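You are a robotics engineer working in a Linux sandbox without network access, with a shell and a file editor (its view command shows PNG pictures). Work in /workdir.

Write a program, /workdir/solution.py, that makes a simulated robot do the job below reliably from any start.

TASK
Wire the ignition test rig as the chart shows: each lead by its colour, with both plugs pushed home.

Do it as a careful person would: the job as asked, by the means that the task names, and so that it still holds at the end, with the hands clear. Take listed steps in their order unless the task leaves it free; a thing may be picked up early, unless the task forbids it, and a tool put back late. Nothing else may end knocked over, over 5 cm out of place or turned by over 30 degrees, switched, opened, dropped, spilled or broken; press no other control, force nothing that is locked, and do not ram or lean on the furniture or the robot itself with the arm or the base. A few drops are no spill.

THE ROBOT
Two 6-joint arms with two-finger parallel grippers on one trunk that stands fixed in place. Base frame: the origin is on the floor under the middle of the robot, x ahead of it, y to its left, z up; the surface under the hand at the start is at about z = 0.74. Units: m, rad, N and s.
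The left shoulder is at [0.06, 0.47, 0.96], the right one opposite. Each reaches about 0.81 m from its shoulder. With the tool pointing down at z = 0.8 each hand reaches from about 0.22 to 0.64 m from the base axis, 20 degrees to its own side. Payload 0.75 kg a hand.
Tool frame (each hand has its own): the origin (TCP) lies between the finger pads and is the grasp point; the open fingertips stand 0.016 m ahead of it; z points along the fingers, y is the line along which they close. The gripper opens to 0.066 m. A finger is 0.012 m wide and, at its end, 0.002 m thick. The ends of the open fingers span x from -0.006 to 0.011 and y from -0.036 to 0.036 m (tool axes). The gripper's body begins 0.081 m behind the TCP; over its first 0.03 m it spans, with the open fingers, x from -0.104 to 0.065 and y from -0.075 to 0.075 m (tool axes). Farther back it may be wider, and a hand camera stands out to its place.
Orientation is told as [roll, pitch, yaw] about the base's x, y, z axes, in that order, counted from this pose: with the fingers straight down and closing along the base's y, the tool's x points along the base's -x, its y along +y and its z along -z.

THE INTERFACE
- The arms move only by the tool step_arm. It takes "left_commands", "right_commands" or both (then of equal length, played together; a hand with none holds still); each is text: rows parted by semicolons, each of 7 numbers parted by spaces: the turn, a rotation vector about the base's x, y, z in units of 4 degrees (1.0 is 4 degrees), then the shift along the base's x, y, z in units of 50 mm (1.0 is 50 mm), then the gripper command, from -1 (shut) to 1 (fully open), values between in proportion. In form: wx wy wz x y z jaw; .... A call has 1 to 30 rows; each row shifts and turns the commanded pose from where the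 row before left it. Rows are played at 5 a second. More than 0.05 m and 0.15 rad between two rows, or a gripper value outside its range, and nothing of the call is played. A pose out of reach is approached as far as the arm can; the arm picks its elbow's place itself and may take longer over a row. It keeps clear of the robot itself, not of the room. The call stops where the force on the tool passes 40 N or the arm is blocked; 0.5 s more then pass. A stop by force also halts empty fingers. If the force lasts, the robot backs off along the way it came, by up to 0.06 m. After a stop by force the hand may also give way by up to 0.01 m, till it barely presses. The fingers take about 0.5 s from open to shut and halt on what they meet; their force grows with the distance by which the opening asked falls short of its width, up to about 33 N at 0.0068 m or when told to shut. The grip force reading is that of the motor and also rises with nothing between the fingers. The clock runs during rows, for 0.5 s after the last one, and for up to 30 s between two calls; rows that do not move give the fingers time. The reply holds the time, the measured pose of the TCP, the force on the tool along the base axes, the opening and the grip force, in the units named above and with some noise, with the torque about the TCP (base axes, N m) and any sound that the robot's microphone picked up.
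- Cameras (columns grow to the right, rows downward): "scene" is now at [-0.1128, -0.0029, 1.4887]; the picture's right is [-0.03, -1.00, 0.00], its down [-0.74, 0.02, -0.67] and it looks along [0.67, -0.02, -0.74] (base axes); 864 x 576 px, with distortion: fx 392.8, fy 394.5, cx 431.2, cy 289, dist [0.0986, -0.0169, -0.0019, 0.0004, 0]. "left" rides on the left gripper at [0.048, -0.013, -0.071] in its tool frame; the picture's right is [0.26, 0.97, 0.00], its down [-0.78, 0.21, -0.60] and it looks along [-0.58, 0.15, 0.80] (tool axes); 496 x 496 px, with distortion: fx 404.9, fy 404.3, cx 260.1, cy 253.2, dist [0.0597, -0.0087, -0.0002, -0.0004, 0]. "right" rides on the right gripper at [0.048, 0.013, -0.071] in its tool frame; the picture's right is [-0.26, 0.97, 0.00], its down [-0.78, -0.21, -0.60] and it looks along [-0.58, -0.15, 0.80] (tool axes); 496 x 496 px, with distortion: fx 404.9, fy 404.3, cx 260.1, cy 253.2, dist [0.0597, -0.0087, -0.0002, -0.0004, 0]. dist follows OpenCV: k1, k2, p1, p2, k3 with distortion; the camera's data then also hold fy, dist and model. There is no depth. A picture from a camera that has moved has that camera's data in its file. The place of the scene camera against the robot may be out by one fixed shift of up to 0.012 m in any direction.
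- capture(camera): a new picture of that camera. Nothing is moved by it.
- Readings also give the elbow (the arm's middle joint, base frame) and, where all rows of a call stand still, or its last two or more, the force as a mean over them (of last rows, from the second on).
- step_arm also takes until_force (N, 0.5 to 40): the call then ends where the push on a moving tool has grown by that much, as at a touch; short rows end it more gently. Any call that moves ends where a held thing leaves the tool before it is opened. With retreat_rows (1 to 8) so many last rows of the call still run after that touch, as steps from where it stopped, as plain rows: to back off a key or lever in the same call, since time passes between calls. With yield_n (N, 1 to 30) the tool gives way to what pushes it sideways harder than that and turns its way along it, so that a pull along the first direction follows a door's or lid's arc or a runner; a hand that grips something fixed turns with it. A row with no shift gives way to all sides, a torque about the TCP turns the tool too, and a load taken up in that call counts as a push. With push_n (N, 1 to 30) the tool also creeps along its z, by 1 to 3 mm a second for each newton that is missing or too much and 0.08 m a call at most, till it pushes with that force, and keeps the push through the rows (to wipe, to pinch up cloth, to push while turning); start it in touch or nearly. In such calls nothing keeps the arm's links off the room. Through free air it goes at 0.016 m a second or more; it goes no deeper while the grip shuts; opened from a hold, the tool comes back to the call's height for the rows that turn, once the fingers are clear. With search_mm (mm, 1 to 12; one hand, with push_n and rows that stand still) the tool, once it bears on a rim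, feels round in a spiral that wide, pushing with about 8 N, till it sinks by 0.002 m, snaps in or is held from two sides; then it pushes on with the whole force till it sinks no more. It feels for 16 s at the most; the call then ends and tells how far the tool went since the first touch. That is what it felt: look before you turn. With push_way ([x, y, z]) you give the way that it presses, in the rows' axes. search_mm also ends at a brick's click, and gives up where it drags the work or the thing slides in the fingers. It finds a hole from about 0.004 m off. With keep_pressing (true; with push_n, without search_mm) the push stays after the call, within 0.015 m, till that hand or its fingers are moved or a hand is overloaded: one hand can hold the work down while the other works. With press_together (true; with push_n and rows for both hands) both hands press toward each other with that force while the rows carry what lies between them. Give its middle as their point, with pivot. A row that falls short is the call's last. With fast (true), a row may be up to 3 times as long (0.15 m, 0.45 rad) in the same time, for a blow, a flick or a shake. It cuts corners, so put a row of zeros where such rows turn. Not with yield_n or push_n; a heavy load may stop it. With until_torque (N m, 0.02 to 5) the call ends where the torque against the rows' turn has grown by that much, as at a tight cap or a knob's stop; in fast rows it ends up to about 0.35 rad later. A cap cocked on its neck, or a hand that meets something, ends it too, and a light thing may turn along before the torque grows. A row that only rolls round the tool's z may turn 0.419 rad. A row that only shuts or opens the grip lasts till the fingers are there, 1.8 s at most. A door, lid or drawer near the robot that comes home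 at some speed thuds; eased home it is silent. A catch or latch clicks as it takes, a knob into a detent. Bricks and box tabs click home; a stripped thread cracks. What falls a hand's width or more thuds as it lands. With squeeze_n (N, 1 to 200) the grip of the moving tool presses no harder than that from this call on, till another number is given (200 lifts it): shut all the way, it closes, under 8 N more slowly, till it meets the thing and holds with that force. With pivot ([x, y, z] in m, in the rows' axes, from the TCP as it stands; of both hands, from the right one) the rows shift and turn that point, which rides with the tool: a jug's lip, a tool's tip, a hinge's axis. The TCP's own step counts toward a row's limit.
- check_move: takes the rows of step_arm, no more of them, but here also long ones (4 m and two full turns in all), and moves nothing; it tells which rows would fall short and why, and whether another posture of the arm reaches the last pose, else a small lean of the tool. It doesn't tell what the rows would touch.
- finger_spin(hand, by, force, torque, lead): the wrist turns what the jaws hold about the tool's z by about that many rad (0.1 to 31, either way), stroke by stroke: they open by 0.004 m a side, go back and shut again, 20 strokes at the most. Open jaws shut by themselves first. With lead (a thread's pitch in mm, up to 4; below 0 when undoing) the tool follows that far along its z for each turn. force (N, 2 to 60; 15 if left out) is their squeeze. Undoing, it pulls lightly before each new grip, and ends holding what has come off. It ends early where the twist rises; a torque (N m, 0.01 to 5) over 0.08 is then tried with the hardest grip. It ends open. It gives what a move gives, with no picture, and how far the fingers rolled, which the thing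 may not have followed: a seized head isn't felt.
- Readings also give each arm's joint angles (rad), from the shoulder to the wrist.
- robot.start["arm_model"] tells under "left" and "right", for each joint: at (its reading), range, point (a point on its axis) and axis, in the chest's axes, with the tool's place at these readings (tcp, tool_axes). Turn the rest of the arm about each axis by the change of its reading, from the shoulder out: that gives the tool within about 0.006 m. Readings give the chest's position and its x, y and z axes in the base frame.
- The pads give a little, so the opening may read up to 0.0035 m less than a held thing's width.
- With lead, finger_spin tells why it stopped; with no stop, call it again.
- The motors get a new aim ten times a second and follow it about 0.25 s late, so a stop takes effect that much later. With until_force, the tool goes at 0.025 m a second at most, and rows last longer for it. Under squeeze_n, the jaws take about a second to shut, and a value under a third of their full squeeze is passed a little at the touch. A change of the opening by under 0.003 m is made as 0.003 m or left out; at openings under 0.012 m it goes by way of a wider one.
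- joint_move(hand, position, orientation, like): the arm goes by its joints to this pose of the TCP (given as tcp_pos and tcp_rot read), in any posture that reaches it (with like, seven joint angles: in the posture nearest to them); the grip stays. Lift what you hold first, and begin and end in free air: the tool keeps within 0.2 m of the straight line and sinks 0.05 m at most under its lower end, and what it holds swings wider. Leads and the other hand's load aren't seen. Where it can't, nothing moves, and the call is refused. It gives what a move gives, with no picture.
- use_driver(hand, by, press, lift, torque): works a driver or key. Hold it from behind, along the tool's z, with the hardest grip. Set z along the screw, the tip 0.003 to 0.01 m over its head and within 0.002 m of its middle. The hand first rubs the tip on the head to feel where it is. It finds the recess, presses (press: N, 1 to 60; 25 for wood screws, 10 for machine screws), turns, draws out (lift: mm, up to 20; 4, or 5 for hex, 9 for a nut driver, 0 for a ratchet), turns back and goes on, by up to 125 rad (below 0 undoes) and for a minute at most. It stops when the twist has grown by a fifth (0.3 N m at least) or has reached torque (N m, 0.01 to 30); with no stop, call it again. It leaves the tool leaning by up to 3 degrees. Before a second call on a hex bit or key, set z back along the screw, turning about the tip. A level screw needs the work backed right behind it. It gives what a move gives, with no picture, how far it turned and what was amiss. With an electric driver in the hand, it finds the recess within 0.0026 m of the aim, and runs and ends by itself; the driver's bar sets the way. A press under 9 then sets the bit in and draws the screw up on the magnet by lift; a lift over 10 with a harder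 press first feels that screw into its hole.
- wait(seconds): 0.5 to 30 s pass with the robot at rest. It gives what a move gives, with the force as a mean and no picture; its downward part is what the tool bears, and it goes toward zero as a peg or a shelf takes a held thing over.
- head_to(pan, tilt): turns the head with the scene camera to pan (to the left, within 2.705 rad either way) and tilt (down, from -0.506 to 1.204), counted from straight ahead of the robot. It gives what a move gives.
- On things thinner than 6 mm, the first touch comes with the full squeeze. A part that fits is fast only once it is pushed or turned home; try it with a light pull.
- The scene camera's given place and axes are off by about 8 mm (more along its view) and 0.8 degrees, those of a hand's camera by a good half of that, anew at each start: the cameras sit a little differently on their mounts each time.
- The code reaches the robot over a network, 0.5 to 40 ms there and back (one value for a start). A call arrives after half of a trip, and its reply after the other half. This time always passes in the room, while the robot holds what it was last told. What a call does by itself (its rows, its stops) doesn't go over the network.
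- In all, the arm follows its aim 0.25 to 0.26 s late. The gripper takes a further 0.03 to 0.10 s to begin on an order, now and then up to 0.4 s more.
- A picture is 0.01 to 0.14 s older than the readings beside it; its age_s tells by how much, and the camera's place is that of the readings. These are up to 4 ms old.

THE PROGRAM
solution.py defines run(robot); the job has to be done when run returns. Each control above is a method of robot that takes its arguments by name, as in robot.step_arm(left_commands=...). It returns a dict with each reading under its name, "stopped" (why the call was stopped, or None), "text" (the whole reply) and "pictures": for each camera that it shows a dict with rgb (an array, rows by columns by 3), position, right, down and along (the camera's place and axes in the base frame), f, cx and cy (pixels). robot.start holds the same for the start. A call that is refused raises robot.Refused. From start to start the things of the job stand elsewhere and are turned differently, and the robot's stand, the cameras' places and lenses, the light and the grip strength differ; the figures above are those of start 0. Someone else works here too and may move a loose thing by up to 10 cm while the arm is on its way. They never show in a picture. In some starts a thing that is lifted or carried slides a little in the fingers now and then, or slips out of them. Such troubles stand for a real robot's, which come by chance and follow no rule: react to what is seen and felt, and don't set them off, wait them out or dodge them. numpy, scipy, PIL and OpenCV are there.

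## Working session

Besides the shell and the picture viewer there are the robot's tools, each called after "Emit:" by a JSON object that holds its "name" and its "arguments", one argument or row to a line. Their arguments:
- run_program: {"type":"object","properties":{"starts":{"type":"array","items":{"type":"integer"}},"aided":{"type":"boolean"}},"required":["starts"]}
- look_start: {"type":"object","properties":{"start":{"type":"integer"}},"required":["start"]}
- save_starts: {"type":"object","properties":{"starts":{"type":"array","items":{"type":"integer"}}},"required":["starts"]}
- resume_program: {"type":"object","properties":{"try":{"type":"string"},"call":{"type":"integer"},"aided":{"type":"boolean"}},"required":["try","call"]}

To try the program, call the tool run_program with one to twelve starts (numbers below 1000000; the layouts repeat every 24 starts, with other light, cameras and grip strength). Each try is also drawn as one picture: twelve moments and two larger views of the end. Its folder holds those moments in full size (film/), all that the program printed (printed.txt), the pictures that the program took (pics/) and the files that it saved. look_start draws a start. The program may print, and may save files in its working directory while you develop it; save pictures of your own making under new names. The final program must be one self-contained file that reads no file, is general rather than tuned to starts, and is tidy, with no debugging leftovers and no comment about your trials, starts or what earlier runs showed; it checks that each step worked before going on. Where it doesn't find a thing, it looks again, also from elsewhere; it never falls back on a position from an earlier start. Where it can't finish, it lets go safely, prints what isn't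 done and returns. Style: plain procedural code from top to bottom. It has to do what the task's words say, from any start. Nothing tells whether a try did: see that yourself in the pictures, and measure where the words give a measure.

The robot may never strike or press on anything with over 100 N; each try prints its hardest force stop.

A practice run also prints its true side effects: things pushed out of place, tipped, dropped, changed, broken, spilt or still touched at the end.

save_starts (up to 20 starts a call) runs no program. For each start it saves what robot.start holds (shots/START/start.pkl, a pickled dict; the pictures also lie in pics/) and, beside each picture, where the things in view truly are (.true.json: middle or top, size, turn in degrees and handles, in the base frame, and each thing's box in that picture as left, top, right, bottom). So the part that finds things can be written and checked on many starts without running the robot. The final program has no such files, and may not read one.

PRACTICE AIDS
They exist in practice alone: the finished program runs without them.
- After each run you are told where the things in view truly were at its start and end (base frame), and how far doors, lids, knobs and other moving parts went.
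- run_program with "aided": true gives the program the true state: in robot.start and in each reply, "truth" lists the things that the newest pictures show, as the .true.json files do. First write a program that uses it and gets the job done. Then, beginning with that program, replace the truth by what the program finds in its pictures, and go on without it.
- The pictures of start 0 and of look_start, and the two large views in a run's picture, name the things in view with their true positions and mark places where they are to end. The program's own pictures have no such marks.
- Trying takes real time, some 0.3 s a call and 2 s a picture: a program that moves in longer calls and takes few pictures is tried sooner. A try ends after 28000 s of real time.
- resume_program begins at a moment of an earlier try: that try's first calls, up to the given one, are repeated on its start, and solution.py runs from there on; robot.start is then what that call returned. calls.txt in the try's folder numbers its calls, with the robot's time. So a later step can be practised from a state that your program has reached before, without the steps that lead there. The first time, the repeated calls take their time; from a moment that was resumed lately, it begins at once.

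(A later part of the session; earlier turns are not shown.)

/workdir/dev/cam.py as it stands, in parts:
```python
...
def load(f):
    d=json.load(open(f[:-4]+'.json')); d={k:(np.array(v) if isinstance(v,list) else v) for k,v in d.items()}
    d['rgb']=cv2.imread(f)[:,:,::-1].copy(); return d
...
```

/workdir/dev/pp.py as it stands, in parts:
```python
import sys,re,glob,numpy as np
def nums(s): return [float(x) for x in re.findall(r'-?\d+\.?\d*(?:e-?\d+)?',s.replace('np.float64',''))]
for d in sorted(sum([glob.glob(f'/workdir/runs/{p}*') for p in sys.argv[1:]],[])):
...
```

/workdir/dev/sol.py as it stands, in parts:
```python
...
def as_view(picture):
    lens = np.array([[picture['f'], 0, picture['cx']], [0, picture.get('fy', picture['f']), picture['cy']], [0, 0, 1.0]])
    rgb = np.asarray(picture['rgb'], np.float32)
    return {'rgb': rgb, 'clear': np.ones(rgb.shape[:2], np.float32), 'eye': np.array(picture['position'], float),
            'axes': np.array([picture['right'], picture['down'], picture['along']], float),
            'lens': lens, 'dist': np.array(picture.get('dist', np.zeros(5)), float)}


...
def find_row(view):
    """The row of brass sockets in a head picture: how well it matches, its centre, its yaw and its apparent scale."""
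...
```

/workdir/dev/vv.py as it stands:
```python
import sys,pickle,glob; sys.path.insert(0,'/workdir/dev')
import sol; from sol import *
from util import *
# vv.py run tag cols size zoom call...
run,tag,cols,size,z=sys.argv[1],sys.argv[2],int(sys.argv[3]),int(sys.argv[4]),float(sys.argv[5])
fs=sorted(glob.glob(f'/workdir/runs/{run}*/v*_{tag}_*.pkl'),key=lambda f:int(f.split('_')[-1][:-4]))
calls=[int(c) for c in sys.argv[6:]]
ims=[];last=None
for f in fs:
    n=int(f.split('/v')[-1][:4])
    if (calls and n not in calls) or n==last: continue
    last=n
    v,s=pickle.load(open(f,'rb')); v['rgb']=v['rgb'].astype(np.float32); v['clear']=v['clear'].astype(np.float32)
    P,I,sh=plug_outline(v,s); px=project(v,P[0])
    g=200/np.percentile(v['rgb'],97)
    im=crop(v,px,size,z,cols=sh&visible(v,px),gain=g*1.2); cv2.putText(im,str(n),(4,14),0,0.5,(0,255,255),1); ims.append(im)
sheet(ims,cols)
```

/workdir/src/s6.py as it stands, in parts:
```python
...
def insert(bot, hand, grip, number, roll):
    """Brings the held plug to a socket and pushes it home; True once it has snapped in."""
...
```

View /workdir/dev/a.png

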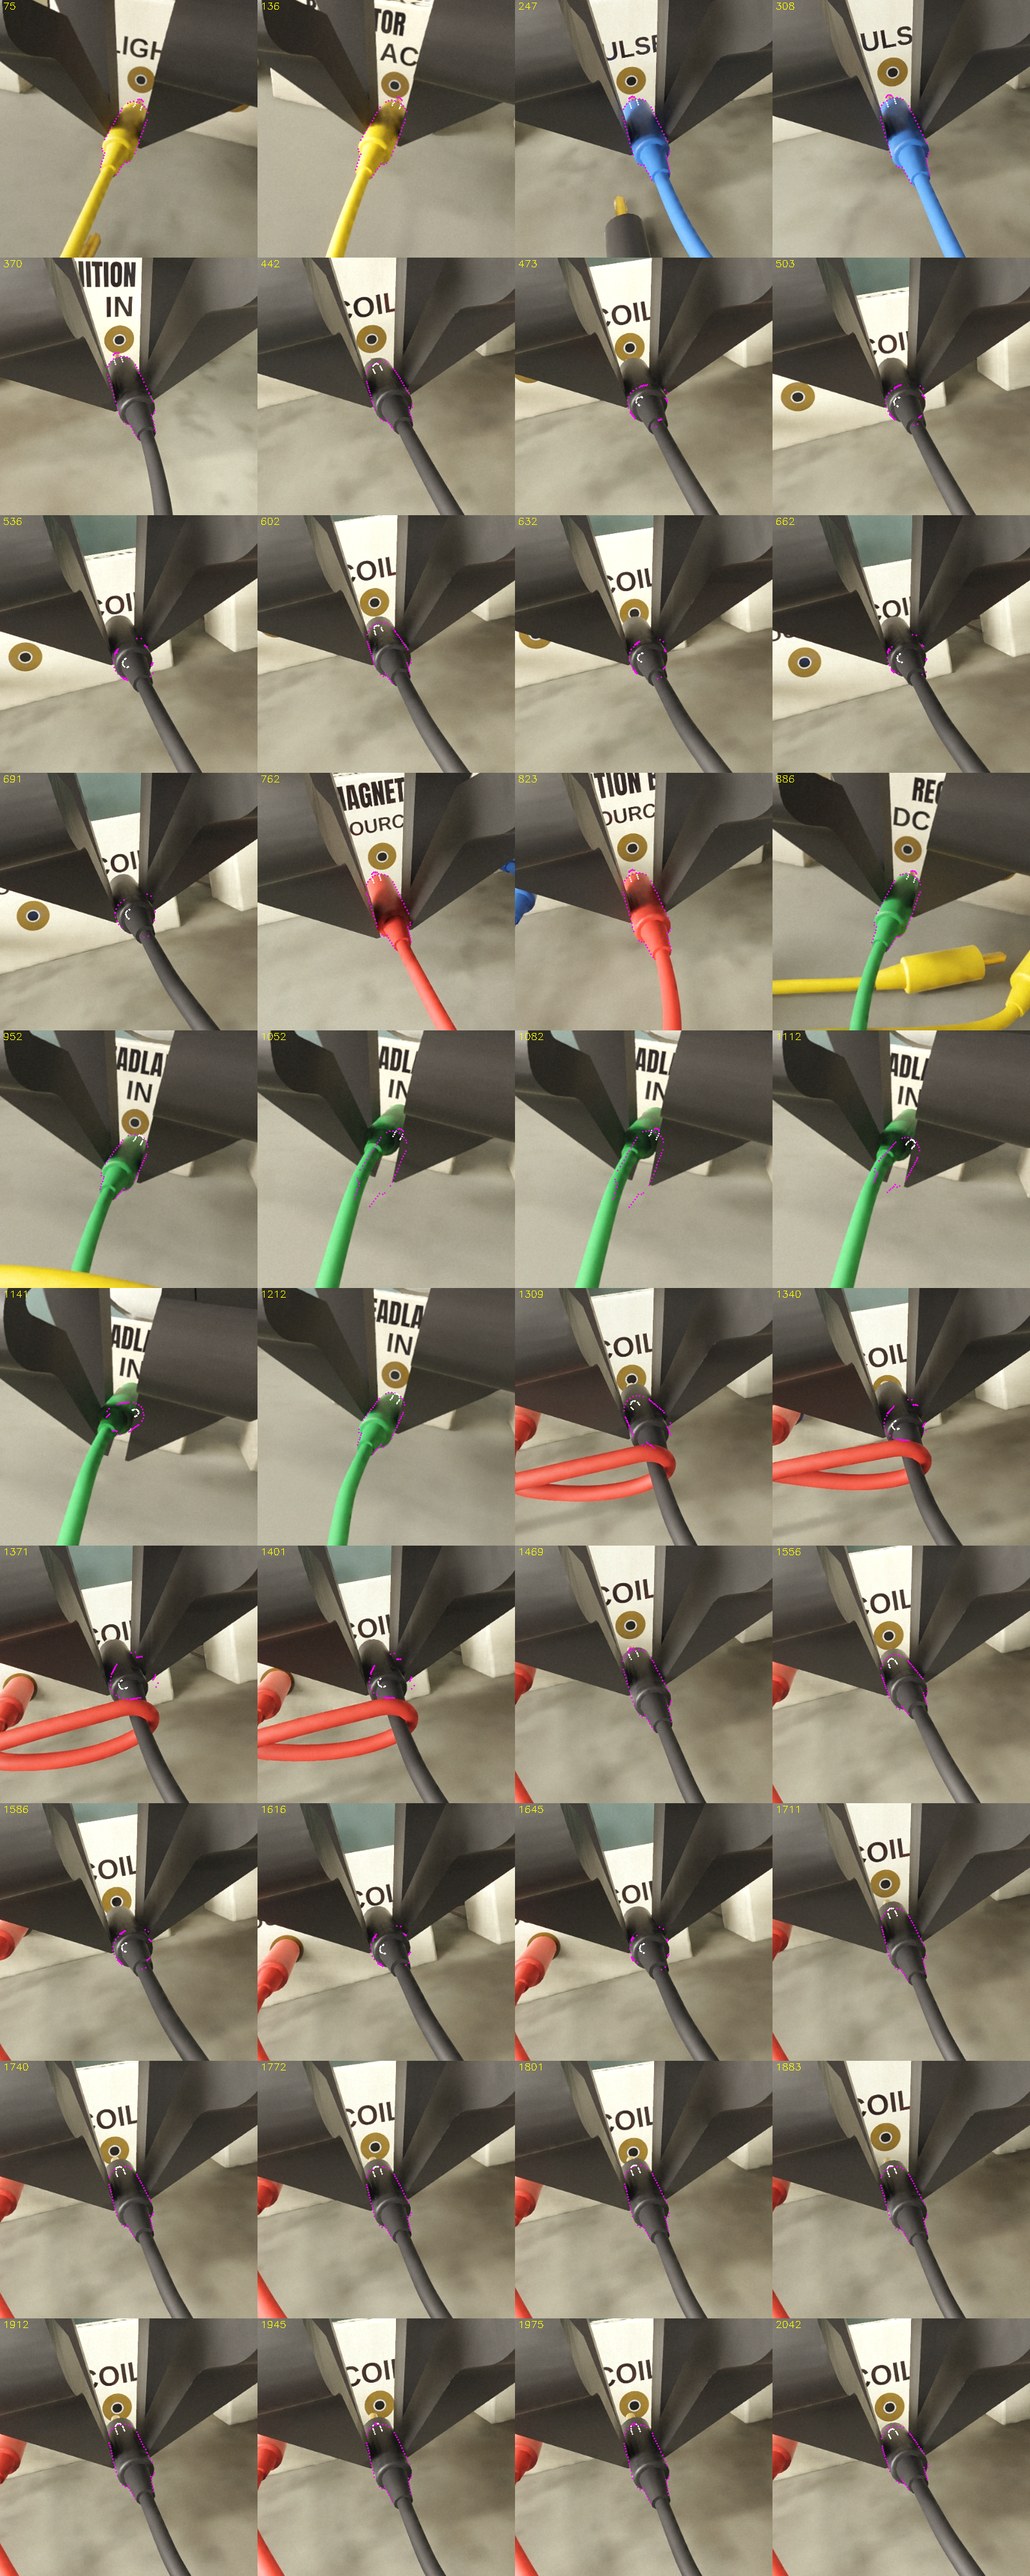

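```bash
cd /workdir && for r in 024_start12 024_start24 024_start7 024_start33; do awk '/JOB/{c=$3} c=="black" && /shut|held share|truth|pushed|merit/' runs/$r/log.txt | sed 's/np.float64//g; s/, /,/g' | cut -c1-125 | head -42; echo; done | head -120; python3 dev/vv.py 024_start12 held 3 500 2.2 370 442 602 1711 1883 2042
```

```text
[339]   plug merit 0.92 [386.1,-227.8,746.1] [-0.18  0.04]
[344]   plug merit 0.97 [385.7,-228.5,746.2] [-0.18  0.03]
[356]   shut 0.0103 seen [385.7,-228.5,746.0] grasp [384.9,-228.6,746.3]
[370]   held share 0.78 [3.0,-0.3,-12.2] [0.013 0.064] expected [2.0,0.0,-12.1] [ 0.    -0.003]
[371]   truth [421.0,-351.0,763.0] -believed [-2.5,8.2,1.1] yaw 0.0 0.7 tilt 90 3.8 [0.757,0.769]
[393]   pushed 28 depth 11.0 snapped False torque [0.53,0.31,-0.01]
[402]   pushed 16 depth 12.4 snapped True torque [-0.03,0.44,-0.24]
[412]   plug merit 0.88 [372.3,-147.9,745.4] [ 1.14 -0.09]
[416]   plug merit 1.03 [372.0,-149.9,746.8] [ 1.15 -0.11]
[426]   shut 0.01 seen [372.0,-149.9,745.6] grasp [372.0,-150.9,747.1]
[442]   held share 0.62 [-1.6,-0.3,-11.8] [-0.008 -0.188] expected [2.4,0.0,-13.3] [ 0.    -0.001]
[443]   truth [420.0,-256.0,764.0] -believed [-2.7,7.2,-0.4] yaw 3.0 -1.4 tilt 83 -10.7 [0.754,0.775]
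[456]   pushed 8 depth 0.3 snapped False torque [0.07,0.08,0.12]
[473]   held share 0.67 [-8.1,-0.2,-12.9] [-0.01 -0.62] expected [-1.6,-0.3,-11.8] [-0.008 -0.188]
[474]   truth [421.0,-255.0,763.0] -believed [4.4,7.2,4.1] yaw -1.0 -1.1 tilt 93 -25.1 [0.754,0.772]
[487]   pushed 8 depth 0.3 snapped False torque [-0.11,0.07,-0.16]
[503]   held share 0.83 [-9.1,-0.1,-12.2] [-0.003 -0.642] expected [-8.1,-0.2,-12.9] [-0.01 -0.62]
[504]   truth [422.0,-254.0,777.0] -believed [5.4,6.8,3.2] yaw -2.0 -0.9 tilt 94 -25.7 [0.767,0.786]
[520]   pushed 8 depth -0.1 snapped False torque [0.01,0.33,-0.18]
[536]   held share 0.64 [-10.7,-0.3,-10.9] [-0.015 -0.701] expected [-9.1,-0.1,-12.2] [-0.003 -0.642]
[537]   truth [421.0,-254.0,778.0] -believed [6.2,7.5,1.7] yaw -1.0 -1.2 tilt 94 -28.9 [0.769,0.787]
[549]   pushed 8 depth 0.1 snapped False torque [0.04,0.1,0.14]
[572]   plug merit 0.87 [363.1,-257.8,742.9] [0.6  0.01]
[577]   plug merit 0.95 [360.6,-260.7,745.5] [ 0.63 -0.02]
[588]   shut 0.0102 seen [360.6,-260.7,745.8] grasp [360.3,-261.7,746.4]
[602]   held share 0.56 [3.2,0.1,-13.8] [-0.009 -0.116] expected [4.1,0.0,-12.1] [ 0.    -0.016]
[603]   truth [420.0,-255.0,763.0] -believed [-3.4,7.1,1.9] yaw 0.0 -1.3 tilt 87 -6.5 [0.754,0.772]
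[616]   pushed 8 depth 0.1 snapped False torque [-0.17,-0.09,-0.1]
[632]   held share 0.59 [-6.0,-0.2,-12.8] [-0.015 -0.518] expected [3.2,0.1,-13.8] [-0.009 -0.116]
[633]   truth [421.0,-255.0,764.0] -believed [5.8,6.2,2.7] yaw -2.0 -1.4 tilt 94 -22.6 [0.755,0.773]
[645]   pushed 8 depth 1.2 snapped False torque [0.01,0.13,0.04]
[662]   held share 0.90 [-10.5,0.7,-9.3] [-0.032 -0.546] expected [-6.0,-0.2,-12.8] [-0.015 -0.518]
[663]   truth [420.0,-255.0,775.0] -believed [9.8,4.0,0.8] yaw -4.0 -2.6 tilt 98 -19.6 [0.763,0.786]
[676]   pushed 8 depth 0.3 snapped False torque [0.17,0.41,-0.06]
[691]   held share 0.78 [-12.9,1.1,-8.4] [-0.047 -0.522] expected [-10.5,0.7,-9.3] [-0.032 -0.546]
[692]   truth [420.0,-254.0,773.0] -believed [13.2,4.8,0.1] yaw -3.0 -3.1 tilt 98 -18.3 [0.761,0.784]
[704]   pushed 8 depth -0.0 snapped False torque [0.16,0.42,0.0]
[1272]   plug merit 0.74 [359.2,-163.0,751.1] [ 1.08 -0.02]
[1277]   plug merit 0.95 [358.8,-164.4,752.6] [1.09 0.02]
[1293]   shut 0.01 seen [358.8,-164.4,745.4] grasp [361.0,-161.0,747.1]
[1309]   held share 0.50 [-0.5,-0.5,-10.4] [ 0.022 -0.208] expected [0.3,0.0,-13.4] [0.    0.002]
[1310]   truth [420.0,-255.0,768.0] -believed [-2.3,8.7,2.3] yaw 0.0 0.7 tilt 93 -12.2 [0.759,0.777]

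[41]   plug merit 1.04 [387.4,-114.9,745.9] [0.06 0.05]
[45]   plug merit 1.12 [387.4,-115.0,746.2] [0.08 0.06]
[56]   shut 0.0105 seen [387.4,-115.0,747.2] grasp [388.4,-114.4,747.6]
[72]   held share 0.69 [0.2,-0.2,-13.0] [ 0.004 -0.022] expected [1.0,0.0,-12.2] [ 0.   -0.01]
[73]   truth [470.0,-302.0,763.0] -believed [0.3,0.7,0.2] yaw 0.0 -0.3 tilt 90 -1.2 [0.756,0.769]
[85]   pushed 8 depth 1.1 snapped False torque [-0.19,0.15,0.05]
[101]   held share 0.84 [0.2,-0.2,-11.9] [ 0.012 -0.011] expected [0.2,-0.2,-13.0] [ 0.004 -0.022]
[102]   truth [470.0,-302.0,763.0] -believed [0.9,0.5,-0.9] yaw 0.0 0.4 tilt 89 0.9 [0.756,0.77]
[121]   pushed 22 depth 11.8 snapped True torque [0.08,-0.08,0.09]
[131]   plug merit 0.96 [376.1,-136.7,744.8] [1.28 0.06]
[136]   plug merit 0.93 [375.7,-137.6,745.5] [1.29 0.06]
[147]   shut 0.0105 seen [375.7,-137.6,747.0] grasp [374.4,-137.3,747.4]
[163]   held share 0.73 [0.7,0.1,-12.6] [ 0.002 -0.021] expected [1.9,0.0,-12.2] [ 0.    -0.017]
[164]   truth [470.0,-205.0,763.0] -believed [0.5,0.1,-0.9] yaw 0.0 -0.3 tilt 91 -0.7 [0.756,0.77]
[186]   pushed 28 depth 10.7 snapped False torque [0.02,0.45,-0.16]
[200]   pushed 26 depth 12.9 snapped True torque [0.21,0.12,-0.05]
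[858]   plug merit 0.58 [441.0,-132.7,745.6] [-0.84  0.  ]
[867]   plug merit 0.58 [430.8,-120.3,744.4] [-1.34 -0.06]
[876]   plug merit 0.99 [442.9,-81.4,743.6] [-1.12  0.01]
[881]   plug merit 1.10 [442.9,-79.1,745.8] [-1.13  0.  ]
[891]   shut 0.0105 seen [442.9,-79.1,747.3] grasp [442.5,-78.0,747.6]
[912]   held share 0.86 [0.5,0.1,-10.9] [-0.001 -0.033] expected [2.8,0.0,-12.2] [0.    0.002]
[913]   truth [470.0,-207.0,761.0] -believed [1.9,0.1,-1.2] yaw -3.0 -0.3 tilt 87 -2.1 [0.751,0.77]
[931]   pushed 20 depth 12.1 snapped True torque [0.07,0.01,0.1]
[941]   plug merit 0.76 [441.3,-74.2,741.9] [1.56 0.06]
[946]   plug merit 0.80 [440.3,-76.9,744.5] [1.56 0.05]
[953]   shut 0.0105 seen [440.3,-76.9,747.1] grasp [440.0,-76.8,749.3]
[973]   held share 0.82 [-2.2,-0.2,-14.9] [0.005 0.056] expected [1.2,0.0,-14.6] [ 0.    -0.008]
[974]   truth [470.0,-302.0,760.0] -believed [1.5,0.7,-0.6] yaw 49.0 -0.3 tilt 91 3.0 [0.753,0.767]
[997]   pushed 28 depth 13.6 snapped False torque [-0.34,0.41,-0.03]
[1012]   pushed 28 depth 14.5 snapped False torque [-0.29,-0.06,0.0]
[1034]   plug merit 1.09 [406.7,-288.4,744.8] [1.58 0.05]
[1038]   plug merit 0.95 [406.6,-288.0,744.9] [1.59 0.06]
[1047]   shut 0.0105 seen [406.6,-288.0,746.4] grasp [406.2,-289.2,746.8]
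[1065]   held share 0.74 [1.5,-0.3,-15.2] [ 0.005 -0.032] expected [2.7,0.0,-12.3] [ 0.    -0.005]
[1066]   truth [470.0,-302.0,760.0] -believed [-0.0,1.0,-0.1] yaw 182.0 -0.3 tilt 89 -1.5 [0.752,0.768]
[1088]   pushed 28 depth 8.4 snapped False torque [0.18,0.52,-0.1]
[1103]   pushed 28 depth 8.6 snapped False torque [-0.03,0.59,-0.13]
[1123]   plug merit 0.91 [410.8,-294.0,744.7] [1.53 0.04]
[1127]   plug merit 0.91 [410.6,-293.6,744.9] [1.54 0.05]
[1137]   shut 0.0105 seen [410.6,-293.6,746.5] grasp [411.8,-293.9,747.2]
[1155]   held share 0.83 [3.1,-0.2,-12.7] [0.01  0.054] expected [3.6,0.0,-12.1] [ 0.    -0.005]

[388]   plug merit 1.00 [427.1,-60.1,745.4] [-0.1   0.04]
[395]   plug merit 1.10 [427.6,-61.1,744.0] [-0.09  0.12]
[405]   shut 0.01 seen [427.6,-61.1,746.0] grasp [429.6,-61.0,746.7]
[422]   held share 0.81 [-2.2,-0.1,-11.6] [0.009 0.009] expected [-0.2,0.0,-12.1] [0.    0.002]
[423]   truth [470.0,-301.0,762.0] -believed [-7.2,-10.3,-2.2] yaw 1.0 1.9 tilt 89 0.7 [0.754,0.77]
[437]   pushed 12 depth 2.8 snapped False torque [-0.12,0.36,0.03]
[454]   held share 0.80 [-2.2,0.1,-11.1] [0.003 0.008] expected [-2.2,-0.1,-11.6] [0.009 0.009]
[455]   truth [470.0,-299.0,763.0] -believed [-7.0,-9.3,-2.2] yaw 1.0 1.9 tilt 88 0.2 [0.755,0.772]
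[477]   pushed 28 depth 11.6 snapped True torque [0.17,0.02,0.04]
[487]   plug merit 0.93 [369.6,-122.6,744.2] [ 1.31 -0.08]
[492]   plug merit 1.14 [369.7,-123.1,745.9] [ 1.32 -0.07]
[504]   shut 0.0106 seen [369.7,-123.1,745.8] grasp [371.1,-124.0,746.1]
[522]   held share 0.74 [-1.2,0.2,-10.5] [-0.004 -0.123] expected [1.2,0.0,-12.2] [ 0.    -0.008]
[523]   truth [470.0,-203.0,763.0] -believed [-5.7,-10.6,-1.8] yaw 0.0 1.1 tilt 82 -6.7 [0.753,0.772]
[545]   pushed 26 depth 11.3 snapped True torque [0.08,0.03,0.22]

[775]   plug merit 1.23 [402.1,-70.3,745.8] [-0.26  0.05]
[782]   plug merit 1.20 [401.7,-70.2,745.8] [-0.25  0.06]
[792]   shut 0.0106 seen [401.7,-70.2,746.0] grasp [401.0,-70.1,746.6]
[808]   held share 0.86 [1.6,0.5,-11.2] [0.006 0.043] expected [1.8,0.0,-12.3] [ 0.    -0.002]
[809]   truth [521.0,-249.0,762.0] -believed [1.8,2.8,-0.5] yaw 0.0 -0.1 tilt 90 2.2 [0.755,0.769]
[825]   pushed 18 depth 12.3 snapped True torque [0.06,-0.03,0.1]
[837]   plug merit 1.06 [419.5,-89.8,744.3] [1.21 0.06]
[842]   plug merit 1.05 [418.9,-90.7,745.6] [1.2  0.05]
[852]   shut 0.0106 seen [418.9,-90.7,745.6] grasp [418.3,-92.7,746.2]
[870]   held share 0.86 [2.6,0.3,-11.0] [0.005 0.025] expected [4.0,0.0,-12.2] [0.    0.002]
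[871]   truth [521.0,-154.0,761.0] -believed [1.5,2.4,-1.0] yaw 0.0 0.4 tilt 90 1.1 [0.755,0.768]
[889]   pushed 20 depth 12.4 snapped True torque [-0.02,-0.04,0.06]
```

View /workdir/dev/a.png

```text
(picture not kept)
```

```bash
cd /workdir && cat dev/util.py; python3 dev/vv.py 024_start12 held 3 230 2 370 442 602 1711 1883 2042; python3 -c "
from PIL import Image; print(Image.open('/workdir/dev/a.png').size)"
```

```text
import json,cv2,glob,numpy as np
np.set_printoptions(precision=4,suppress=True,linewidth=200)
def loadv(f,mod=None):
    f=glob.glob(f)[0]
    d=json.load(open(f[:-4]+'.json')); d['rgb']=cv2.imread(f)[:,:,::-1]
    return {'rgb': np.asarray(d['rgb'], np.float32), 'eye': np.array(d['position'], float),
            'axes': np.array([d['right'], d['down'], d['along']], float),
            'lens': np.array([[d['f'], 0, d['cx']], [0, d['fy'], d['cy']], [0, 0, 1.0]]),'dist': np.array(d['dist'], float)}
def crop(v,pts,size=150,z=3,cols=None,centre=None,gain=1.3):
    c=np.clip(np.mean(pts,0) if centre is None else centre,size/2,np.array(v['rgb'].shape[1::-1])-size/2-1).astype(int)-size//2
    im=np.clip(v['rgb'][c[1]:c[1]+size,c[0]:c[0]+size,::-1]*gain,0,255).astype(np.uint8)
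    im=cv2.resize(im,None,fx=z,fy=z,interpolation=cv2.INTER_CUBIC)
    for k,p in enumerate(pts):
        q=(p-c+0.5)*z-0.5; cv2.circle(im,(int(round(q[0])),int(round(q[1]))),1,(255,0,255) if cols is None or cols[k] else (255,255,255),-1)
    return np.ascontiguousarray(im[::-1,::-1]) if v['rgb'].shape[0]==v['rgb'].shape[1] else im
def sheet(ims,cols,out='/workdir/dev/a.png'):
    ims=list(ims)+[np.zeros_like(ims[0])]*(-len(ims)%cols)
    cv2.imwrite(out,np.vstack([np.hstack(ims[i:i+cols]) for i in range(0,len(ims),cols)]))
(1380, 920)
```

View /workdir/dev/a.png

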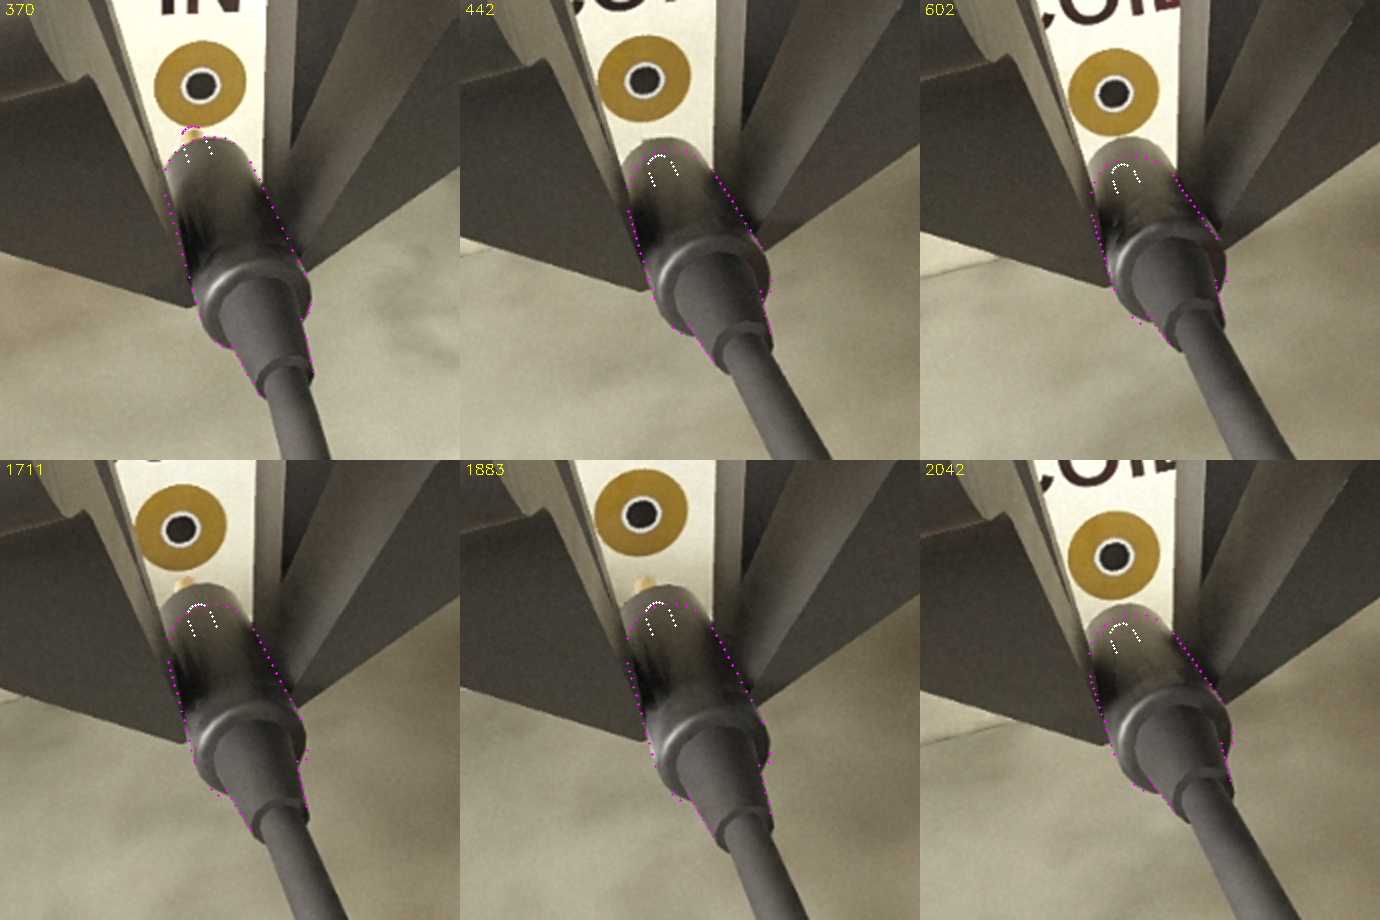

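```bash
cd /workdir && cat dev/t22.py; ls runs/0{19,2}*/v*held*.pkl | cut -d/ -f2 | uniq -c
```

```text
import sys,pickle,glob,re; sys.path.insert(0,'/workdir/dev')
import sol; from sol import *
from util import *
ims=[]
for f in sorted(glob.glob('/workdir/runs/020*/v*_held*'))[::2]+sorted(glob.glob('/workdir/runs/021*/v*_held*')):
    v,s=pickle.load(open(f,'rb')); v['rgb']=v['rgb'].astype(np.float32); v['clear']=v['clear'].astype(np.float32)
    if v.get('extra'): grip,w=v['extra']
    else:
        n=int(f.split('/v')[-1][:4]); c={64:'black',77:'black',91:'black',173:'black',187:'black',232:'black',377:'blue',1127:'green'}.get(n)
        if not c: continue
        grip,w={'colour':c,'lean':0.4,'state':np.array([0.001,0,-0.012,0,0])},0.0103
    vv=carried(v,np.array([0,0,0.778]),np.eye(3))
    s2,q=see_held(v,likeness(vv,np.array([-0.03,0,0]))[grip['colour']],grip,w)
    if np.abs(s2-s)[:3].max()>0.0004 or q<0.7: print(f[14:38],grip['colour'],mm(s2[:3]-s[:3]),(s2-s)[3:].round(2),round(q,2))
     71 020_start0
     11 021_start0
     17 021_start9
      2 023_start9
     40 024_start12
     15 024_start24
     17 024_start33
     13 024_start7ls: cannot access 'runs/019*/v*held*.pkl': No such file or directory
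```

```bash
cd /workdir && ls shots | head -30 | tr '\n' ' '; ls shots/0 shots/0/pics; python3 - <<'E'
import json,glob,numpy as np
d=json.load(open(glob.glob('/workdir/shots/0/pics/*scene*.true.json')[0]))
for t in (d if isinstance(d,list) else d.get('things',d))[:40]: print(str(t)[:260])
E
```

```text
0 1 10 11 12 13 14 15 16 17 18 19 2 20 21 22 23 3 4 5 6 7 8 9 shots/0:
pics
start.pkl

shots/0/pics:
000_left.json
000_left.png
000_left.true.json
000_right.json
000_right.png
000_right.true.json
000_scene.json
000_scene.png
000_scene.true.json
{'name': 'green test lead', 'centre': [0.317, 0.142, 0.743], 'corners': [[0.271, 0.152, 0.742], [0.29, 0.102, 0.742], [0.387, 0.127, 0.746], [0.368, 0.194, 0.746]], 'top_z': 0.746, 'box': [332, 346, 376, 398]}
{'name': 'green bullet plug', 'centre': [0.39, 0.201, 0.746], 'size': [0.012, 0.012, 0.05], 'yaw': -74.0, 'tilt': 90, 'foot_top_z': [0.74, 0.752], 'box': [328, 336, 336, 355]}
{'name': 'green bullet plug', 'centre': [0.409, 0.133, 0.746], 'size': [0.012, 0.012, 0.05], 'yaw': -74.0, 'tilt': 90, 'foot_top_z': [0.74, 0.752], 'box': [359, 329, 367, 346]}
{'name': 'yellow test lead', 'centre': [0.284, 0.265, 0.743], 'corners': [[0.24, 0.277, 0.742], [0.252, 0.229, 0.742], [0.354, 0.246, 0.746], [0.338, 0.314, 0.746]], 'top_z': 0.746, 'box': [270, 360, 314, 416]}
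{'name': 'yellow bullet plug', 'centre': [0.36, 0.32, 0.746], 'size': [0.012, 0.012, 0.05], 'yaw': -76.0, 'tilt': 90, 'foot_top_z': [0.74, 0.752], 'box': [270, 349, 276, 368]}
{'name': 'yellow bullet plug', 'centre': [0.376, 0.252, 0.746], 'size': [0.012, 0.012, 0.05], 'yaw': -76.0, 'tilt': 90, 'foot_top_z': [0.74, 0.752], 'box': [304, 342, 311, 362]}
{'name': 'red test lead', 'centre': [0.319, -0.268, 0.743], 'corners': [[0.268, -0.254, 0.742], [0.286, -0.31, 0.742], [0.4, -0.279, 0.746], [0.379, -0.212, 0.746]], 'top_z': 0.746, 'box': [517, 337, 575, 395]}
{'name': 'red bullet plug', 'centre': [0.4, -0.205, 0.746], 'size': [0.012, 0.012, 0.05], 'yaw': -72.0, 'tilt': 90, 'foot_top_z': [0.74, 0.752], 'box': [507, 329, 519, 347]}
{'name': 'red bullet plug', 'centre': [0.422, -0.272, 0.746], 'size': [0.012, 0.012, 0.05], 'yaw': -72.0, 'tilt': 90, 'foot_top_z': [0.74, 0.752], 'box': [534, 321, 547, 338]}
{'name': 'blue test lead', 'centre': [0.35, 0.032, 0.743], 'corners': [[0.302, 0.043, 0.742], [0.317, 0.0, 0.742], [0.42, 0.015, 0.746], [0.401, 0.083, 0.746]], 'top_z': 0.746, 'box': [385, 332, 427, 382]}
{'name': 'blue bullet plug', 'centre': [0.424, 0.089, 0.746], 'size': [0.012, 0.012, 0.05], 'yaw': -74.0, 'tilt': 90, 'foot_top_z': [0.74, 0.752], 'box': [379, 323, 387, 341]}
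{'name': 'blue bullet plug', 'centre': [0.443, 0.021, 0.746], 'size': [0.012, 0.012, 0.05], 'yaw': -74.0, 'tilt': 90, 'foot_top_z': [0.74, 0.752], 'box': [409, 316, 417, 334]}
{'name': 'black test lead', 'centre': [0.299, -0.087, 0.743], 'corners': [[0.256, -0.068, 0.742], [0.264, -0.122, 0.742], [0.364, -0.117, 0.746], [0.359, -0.047, 0.746]], 'top_z': 0.746, 'box': [444, 352, 485, 404]}
{'name': 'black bullet plug', 'centre': [0.382, -0.046, 0.746], 'size': [0.012, 0.012, 0.05], 'yaw': -86.0, 'tilt': 90, 'foot_top_z': [0.74, 0.752], 'box': [440, 336, 446, 356]}
{'name': 'black bullet plug', 'centre': [0.387, -0.116, 0.746], 'size': [0.012, 0.012, 0.05], 'yaw': -86.0, 'tilt': 90, 'foot_top_z': [0.74, 0.752], 'box': [470, 334, 478, 353]}
```

```bash
cd /workdir && python3 - <<'E'
import json,glob,numpy as np,cv2
d=json.load(open(glob.glob('/workdir/shots/0/pics/*scene*.true.json')[0]))
print([ (t['name'],t['centre']) for t in d if 'plug' not in t['name'] and 'lead' not in t['name']])
E
cat dev/tv.py; ls dev/*.pkl; grep -l "find_row" dev/t*.py
```

```text
import sys,pickle,glob; sys.path.insert(0,'/workdir/dev')
import sol; from sol import *
from util import *
# tv.py run cols calls... : head views with candidates
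run=glob.glob('/workdir/runs/'+sys.argv[1]+'*')[0]; ims=[]
col={'green':(0,255,0),'yellow':(0,255,255),'red':(0,0,255),'blue':(255,80,0),'black':(255,0,255)}
for n in sys.argv[3:]:
    v,plugs,rig,home,truth=pickle.load(open(f'{run}/t{int(n):04d}.pkl','rb')); v['rgb']=v['rgb'].astype(np.float32); v['clear']=np.ones(v['rgb'].shape[:2],np.float32)
    cell=0.00135; c=np.array([rig['centre'][0]-0.11,rig['centre'][1],LYING])
    grid,rgb,_=flat_view(v,c,-np.eye(3),(0.16,0.45),cell)
    im=np.ascontiguousarray(np.clip(rgb[...,::-1]*225/np.percentile(rgb,97),0,255).astype(np.uint8))
    P=lambda p:(int((grid[0,0,1]-p[1])/cell),int((grid[0,0,0]-p[0])/cell))
    for k,l in plugs.items():
        for p in l[:3]:
            cv2.putText(im,'%d'%(100*p['score']),P(p['place']+0.034*heading(p['yaw'])+[-.004,.01,0]),0,0.35,col[k],1)
    cv2.putText(im,str(n),(4,14),0,0.5,(0,255,255),1); ims.append(im)
sheet(ims,int(sys.argv[2]))
dev/cal0.pkl
dev/cal12.pkl
dev/cal21.pkl
dev/cal9.pkl
dev/st.pkl
dev/t24.pyTraceback (most recent call last):
  File "<stdin>", line 3, in <module>
TypeError: string indices must be integers, not 'str'
```

```bash
cd /workdir && cat > dev/lay.py <<'E'
import json,glob,numpy as np,cv2,sys,pickle
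sys.path.insert(0,'/workdir/dev')
from util import sheet
col={'green':(0,160,0),'yellow':(0,200,220),'red':(0,0,255),'blue':(255,80,0),'black':(0,0,0)}
ROW = np.array([0.312, 0.216, 0.168, 0.072, 0.024, -0.024, -0.120, -0.168, -0.216, -0.312])
CH={'green': (0, 1), 'yellow': (2, 3), 'red': (4, 7), 'blue': (5, 6), 'black': (8, 9)}
for s in range(1):
    d=json.load(open(glob.glob(f'/workdir/shots/{s}/pics/*scene*.true.json')[0]))
    print(d.keys()); T=d['things']
    for t in T:
        if 'plug' not in t['name'] and 'lead' not in t['name']: print(str(t)[:300])
E
python3 dev/lay.py
```

```text
dict_keys(['time_s', 'things'])
```

```bash
cd /workdir && cat > dev/lay.py <<'E'
import json,glob,numpy as np,cv2,sys,pickle
sys.path.insert(0,'/workdir/dev')
from sol import *
from util import sheet
L=[]
for s in range(24):
    T=json.load(open(glob.glob(f'/workdir/shots/{s}/pics/*scene*.true.json')[0]))['things']
    st=pickle.load(open(f'/workdir/shots/{s}/start.pkl','rb'))
    sc,c,yaw,scale=find_row(as_view(st['pictures']['scene']))
    out=[]
    for k in ('yellow','green','blue','black','red'):
        P=sorted([t for t in T if t['name']==k+' bullet plug'],key=lambda t:-t['centre'][1])
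        out.append(k[:3]+' '+' '.join('%4d,%4d'%(1000*(p['centre'][0]-c[0]),1000*(p['centre'][1]-c[1])) for p in P).ljust(19)+('%4d'%(P[0]['yaw']+90) if P else '    '))
    print('%2d %.2f %3d %4d |'%(s,sc,c[0]*1000,c[1]*1000),' | '.join(out))
E
python3 dev/lay.py; python3 dev/tv.py 024_start12 2 $(ls runs/024_start12/t*.pkl | sed 's/.*\/t//; s/.pkl//' | head -12)
```

```text
 0 0.90 522   10 | yel -162, 309 -146, 241  14 | gre -132, 190 -113, 122  16 | blu  -98,  78  -79,  10  16 | bla -140, -56 -135,-126   4 | red -122,-215 -100,-282  18
 1 0.84 512  108 | yel  -84, 351  -52, 288  27 | gre -156,  90 -158,  20  -2 | blu  -57, 107  -86,  44 -25 | bla  -56,  -4  -51, -74   4 | red -104,-254 -119,-322 -12
 2 0.81 528   22 | yel -100, 353  -99, 283   1 | gre -166, 122 -178,  53 -11 | blu  -68,  13  -61, -55   6 | bla -175, -94 -145,-158  25 | red  -74,-287  -78,-357  -4
 3 0.94 516    0 | yel  -81, 363  -93, 294 -10 | gre -182,  83 -167,  15  13 | blu  -94, 132  -95,  62  -1 | bla  -80, -68 -101,-139 196 | red  -47,-244  -82,-303 -30
 4 0.77 508   14 | yel  -62, 315  -37, 250  21 | gre -130, 175 -130, 105   0 | blu -106,  15 -135, -48 -24 | bla -102,-139 -141,-198 -33 | red  -66,-253 -106,-311 -34
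 5 0.86 492   20 | yel -106, 293  -89, 225  14 | gre  -99, 133  -97,  63   1 | blu  -68,  -8  -78, -77  -8 | bla  -60,-142  -51,-212   7 | red -135,-253  -95,-311  35
 6 0.94 526  -37 | yel -147, 341 -140, 271   5 | gre -111, 171  -77, 110  29 | blu -127,  19 -131, -28 -21 | bla  -80,-120 -119,-178 -34 | red -149,-262 -144,-331   4
 7 0.92 528   10 | yel  -77, 345  -72, 275   4 | gre  -91, 212  -93, 142  -2 | blu  -71,  41 -107, -18 -31 | bla  -83,-102  -75,-171   7 | red -121,-139 -119,-209   1
 8 0.84 580  -41 | yel  -75, 271 -103, 207 -23 | gre -185, 146 -163,  79  18 | blu -138,  34 -145, -35  -6 | bla -102,-148  -85,-216  14 | red -206,-234 -176,-297  25
 9 0.87 584   62 | yel  -80, 244  -68, 172   4 | gre  -93, 204  -96, 138   1 | blu -117,  62 -125,  -6  -7 | bla -165, -64 -183,-132 -15 | red -194,-254 -177,-322  14
10 0.86 510   12 | yel -165, 310 -157, 240   7 | gre  -84, 189 -109, 124 -21 | blu  -61,  44  -48, -24  11 | bla  -87,-130  -83,-200   3 | red -104,-294  -79,-360  21
11 0.77 494   10 | yel  -60, 307  -68, 237  -6 | gre -119, 143 -105,  74  11 | blu  -88,  38  -83, -31   4 | bla  -63,-102  -58,-172   5 | red -129,-148 -154,-215 -20
12 0.90 454  -33 | yel  -99, 281  -92, 212   6 | gre  -95,  58 -102, -10  -6 | blu -100, -53  -48,-147  31 | bla  -72,-111  -72,-181   0 | red  -95,-265 -127,-328 -28
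13 0.86 576  -25 | yel -103, 323  -86, 255  14 | gre  -79, 125  -66,  56  10 | blu  -81,  16  -61, -50  16 | bla -141, -73 -145,-142  -4 | red -188,-239 -209,-306 -18
14 0.92 504   10 | yel -152, 323 -115, 264  32 | gre -134, 158 -125,  89   7 | blu  -38,  70  -36,   0   1 | bla -140, -85 -177,-144 -32 | red  -57,-280  -82,-345 -21
15 0.97 508  -37 | yel  -53, 310  -78, 245 -21 | gre -155,  80 -166,  11  -9 | blu  -72,  86  -61,  17   9 | bla  -77, -95  -80,-165  -2 | red -103,-246 -141,-305 -32
16 0.93 542    2 | yel -205, 297 -238, 236 -28 | gre  -80, 199 -111, 136 -26 | blu -105,  56 -135,  -6 -26 | bla -123,-101 -119,-171   4 | red -203,-140 -192,-210   8
17 0.94 556  -35 | yel  -82, 338  -47, 277  29 | gre -123, 141  -90,  79  27 | blu  -86,  33  -72, -35  11 | bla -107,-101 -101,-172  11 | red  -75,-227 -105,-290 -25
18 0.92 522   70 | yel -107, 304  -66, 248  37 | gre -200,  62 -170,  -1  25 | blu  -93,  59  -90, -10   2 | bla  -74,-125  -82,-187   6 | red  -92,-240 -101,-311 -24
19 0.74 470  -51 | yel -108, 309  -91, 241  13 | gre  -96, 182 -116, 114 -16 | blu  -66,  33  -76, -35  -8 | bla  -71, -75  -59,-144  10 | red  -97,-196 -112,-264 -13
20 0.89 538    4 | yel  -81, 323 -120, 265 -34 | gre -115, 168  -93, 102  18 | blu  -79,   2  -81, -66  -2 | bla -191,  13 -189, -56   2 | red -139,-240 -118,-307  18
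21 0.91 514  128 | yel -105, 332  -87, 264  14 | gre  -65, 132  -90,  67 -21 | blu  -90,   4  -65, -60  21 | bla -169, -98 -170,-167  -1 | red  -62,-223  -60,-293   1
22 0.91 580  -55 | yel -145, 308 -142, 238   3 | gre -152, 167 -168,  99 -13 | blu -132,  10 -127, -58   4 | bla  -96,-121 -106,-190  -9 | red -186,-116 -202,-194 -12
23 0.94 510  -15 | yel -119, 370 -118, 300   1 | gre -102, 161 -106,  91  -3 | blu -109,  27 -111, -42  -1 | bla -116,-127  -84,-189  27 | red -153,-219 -192,-277 -34
```

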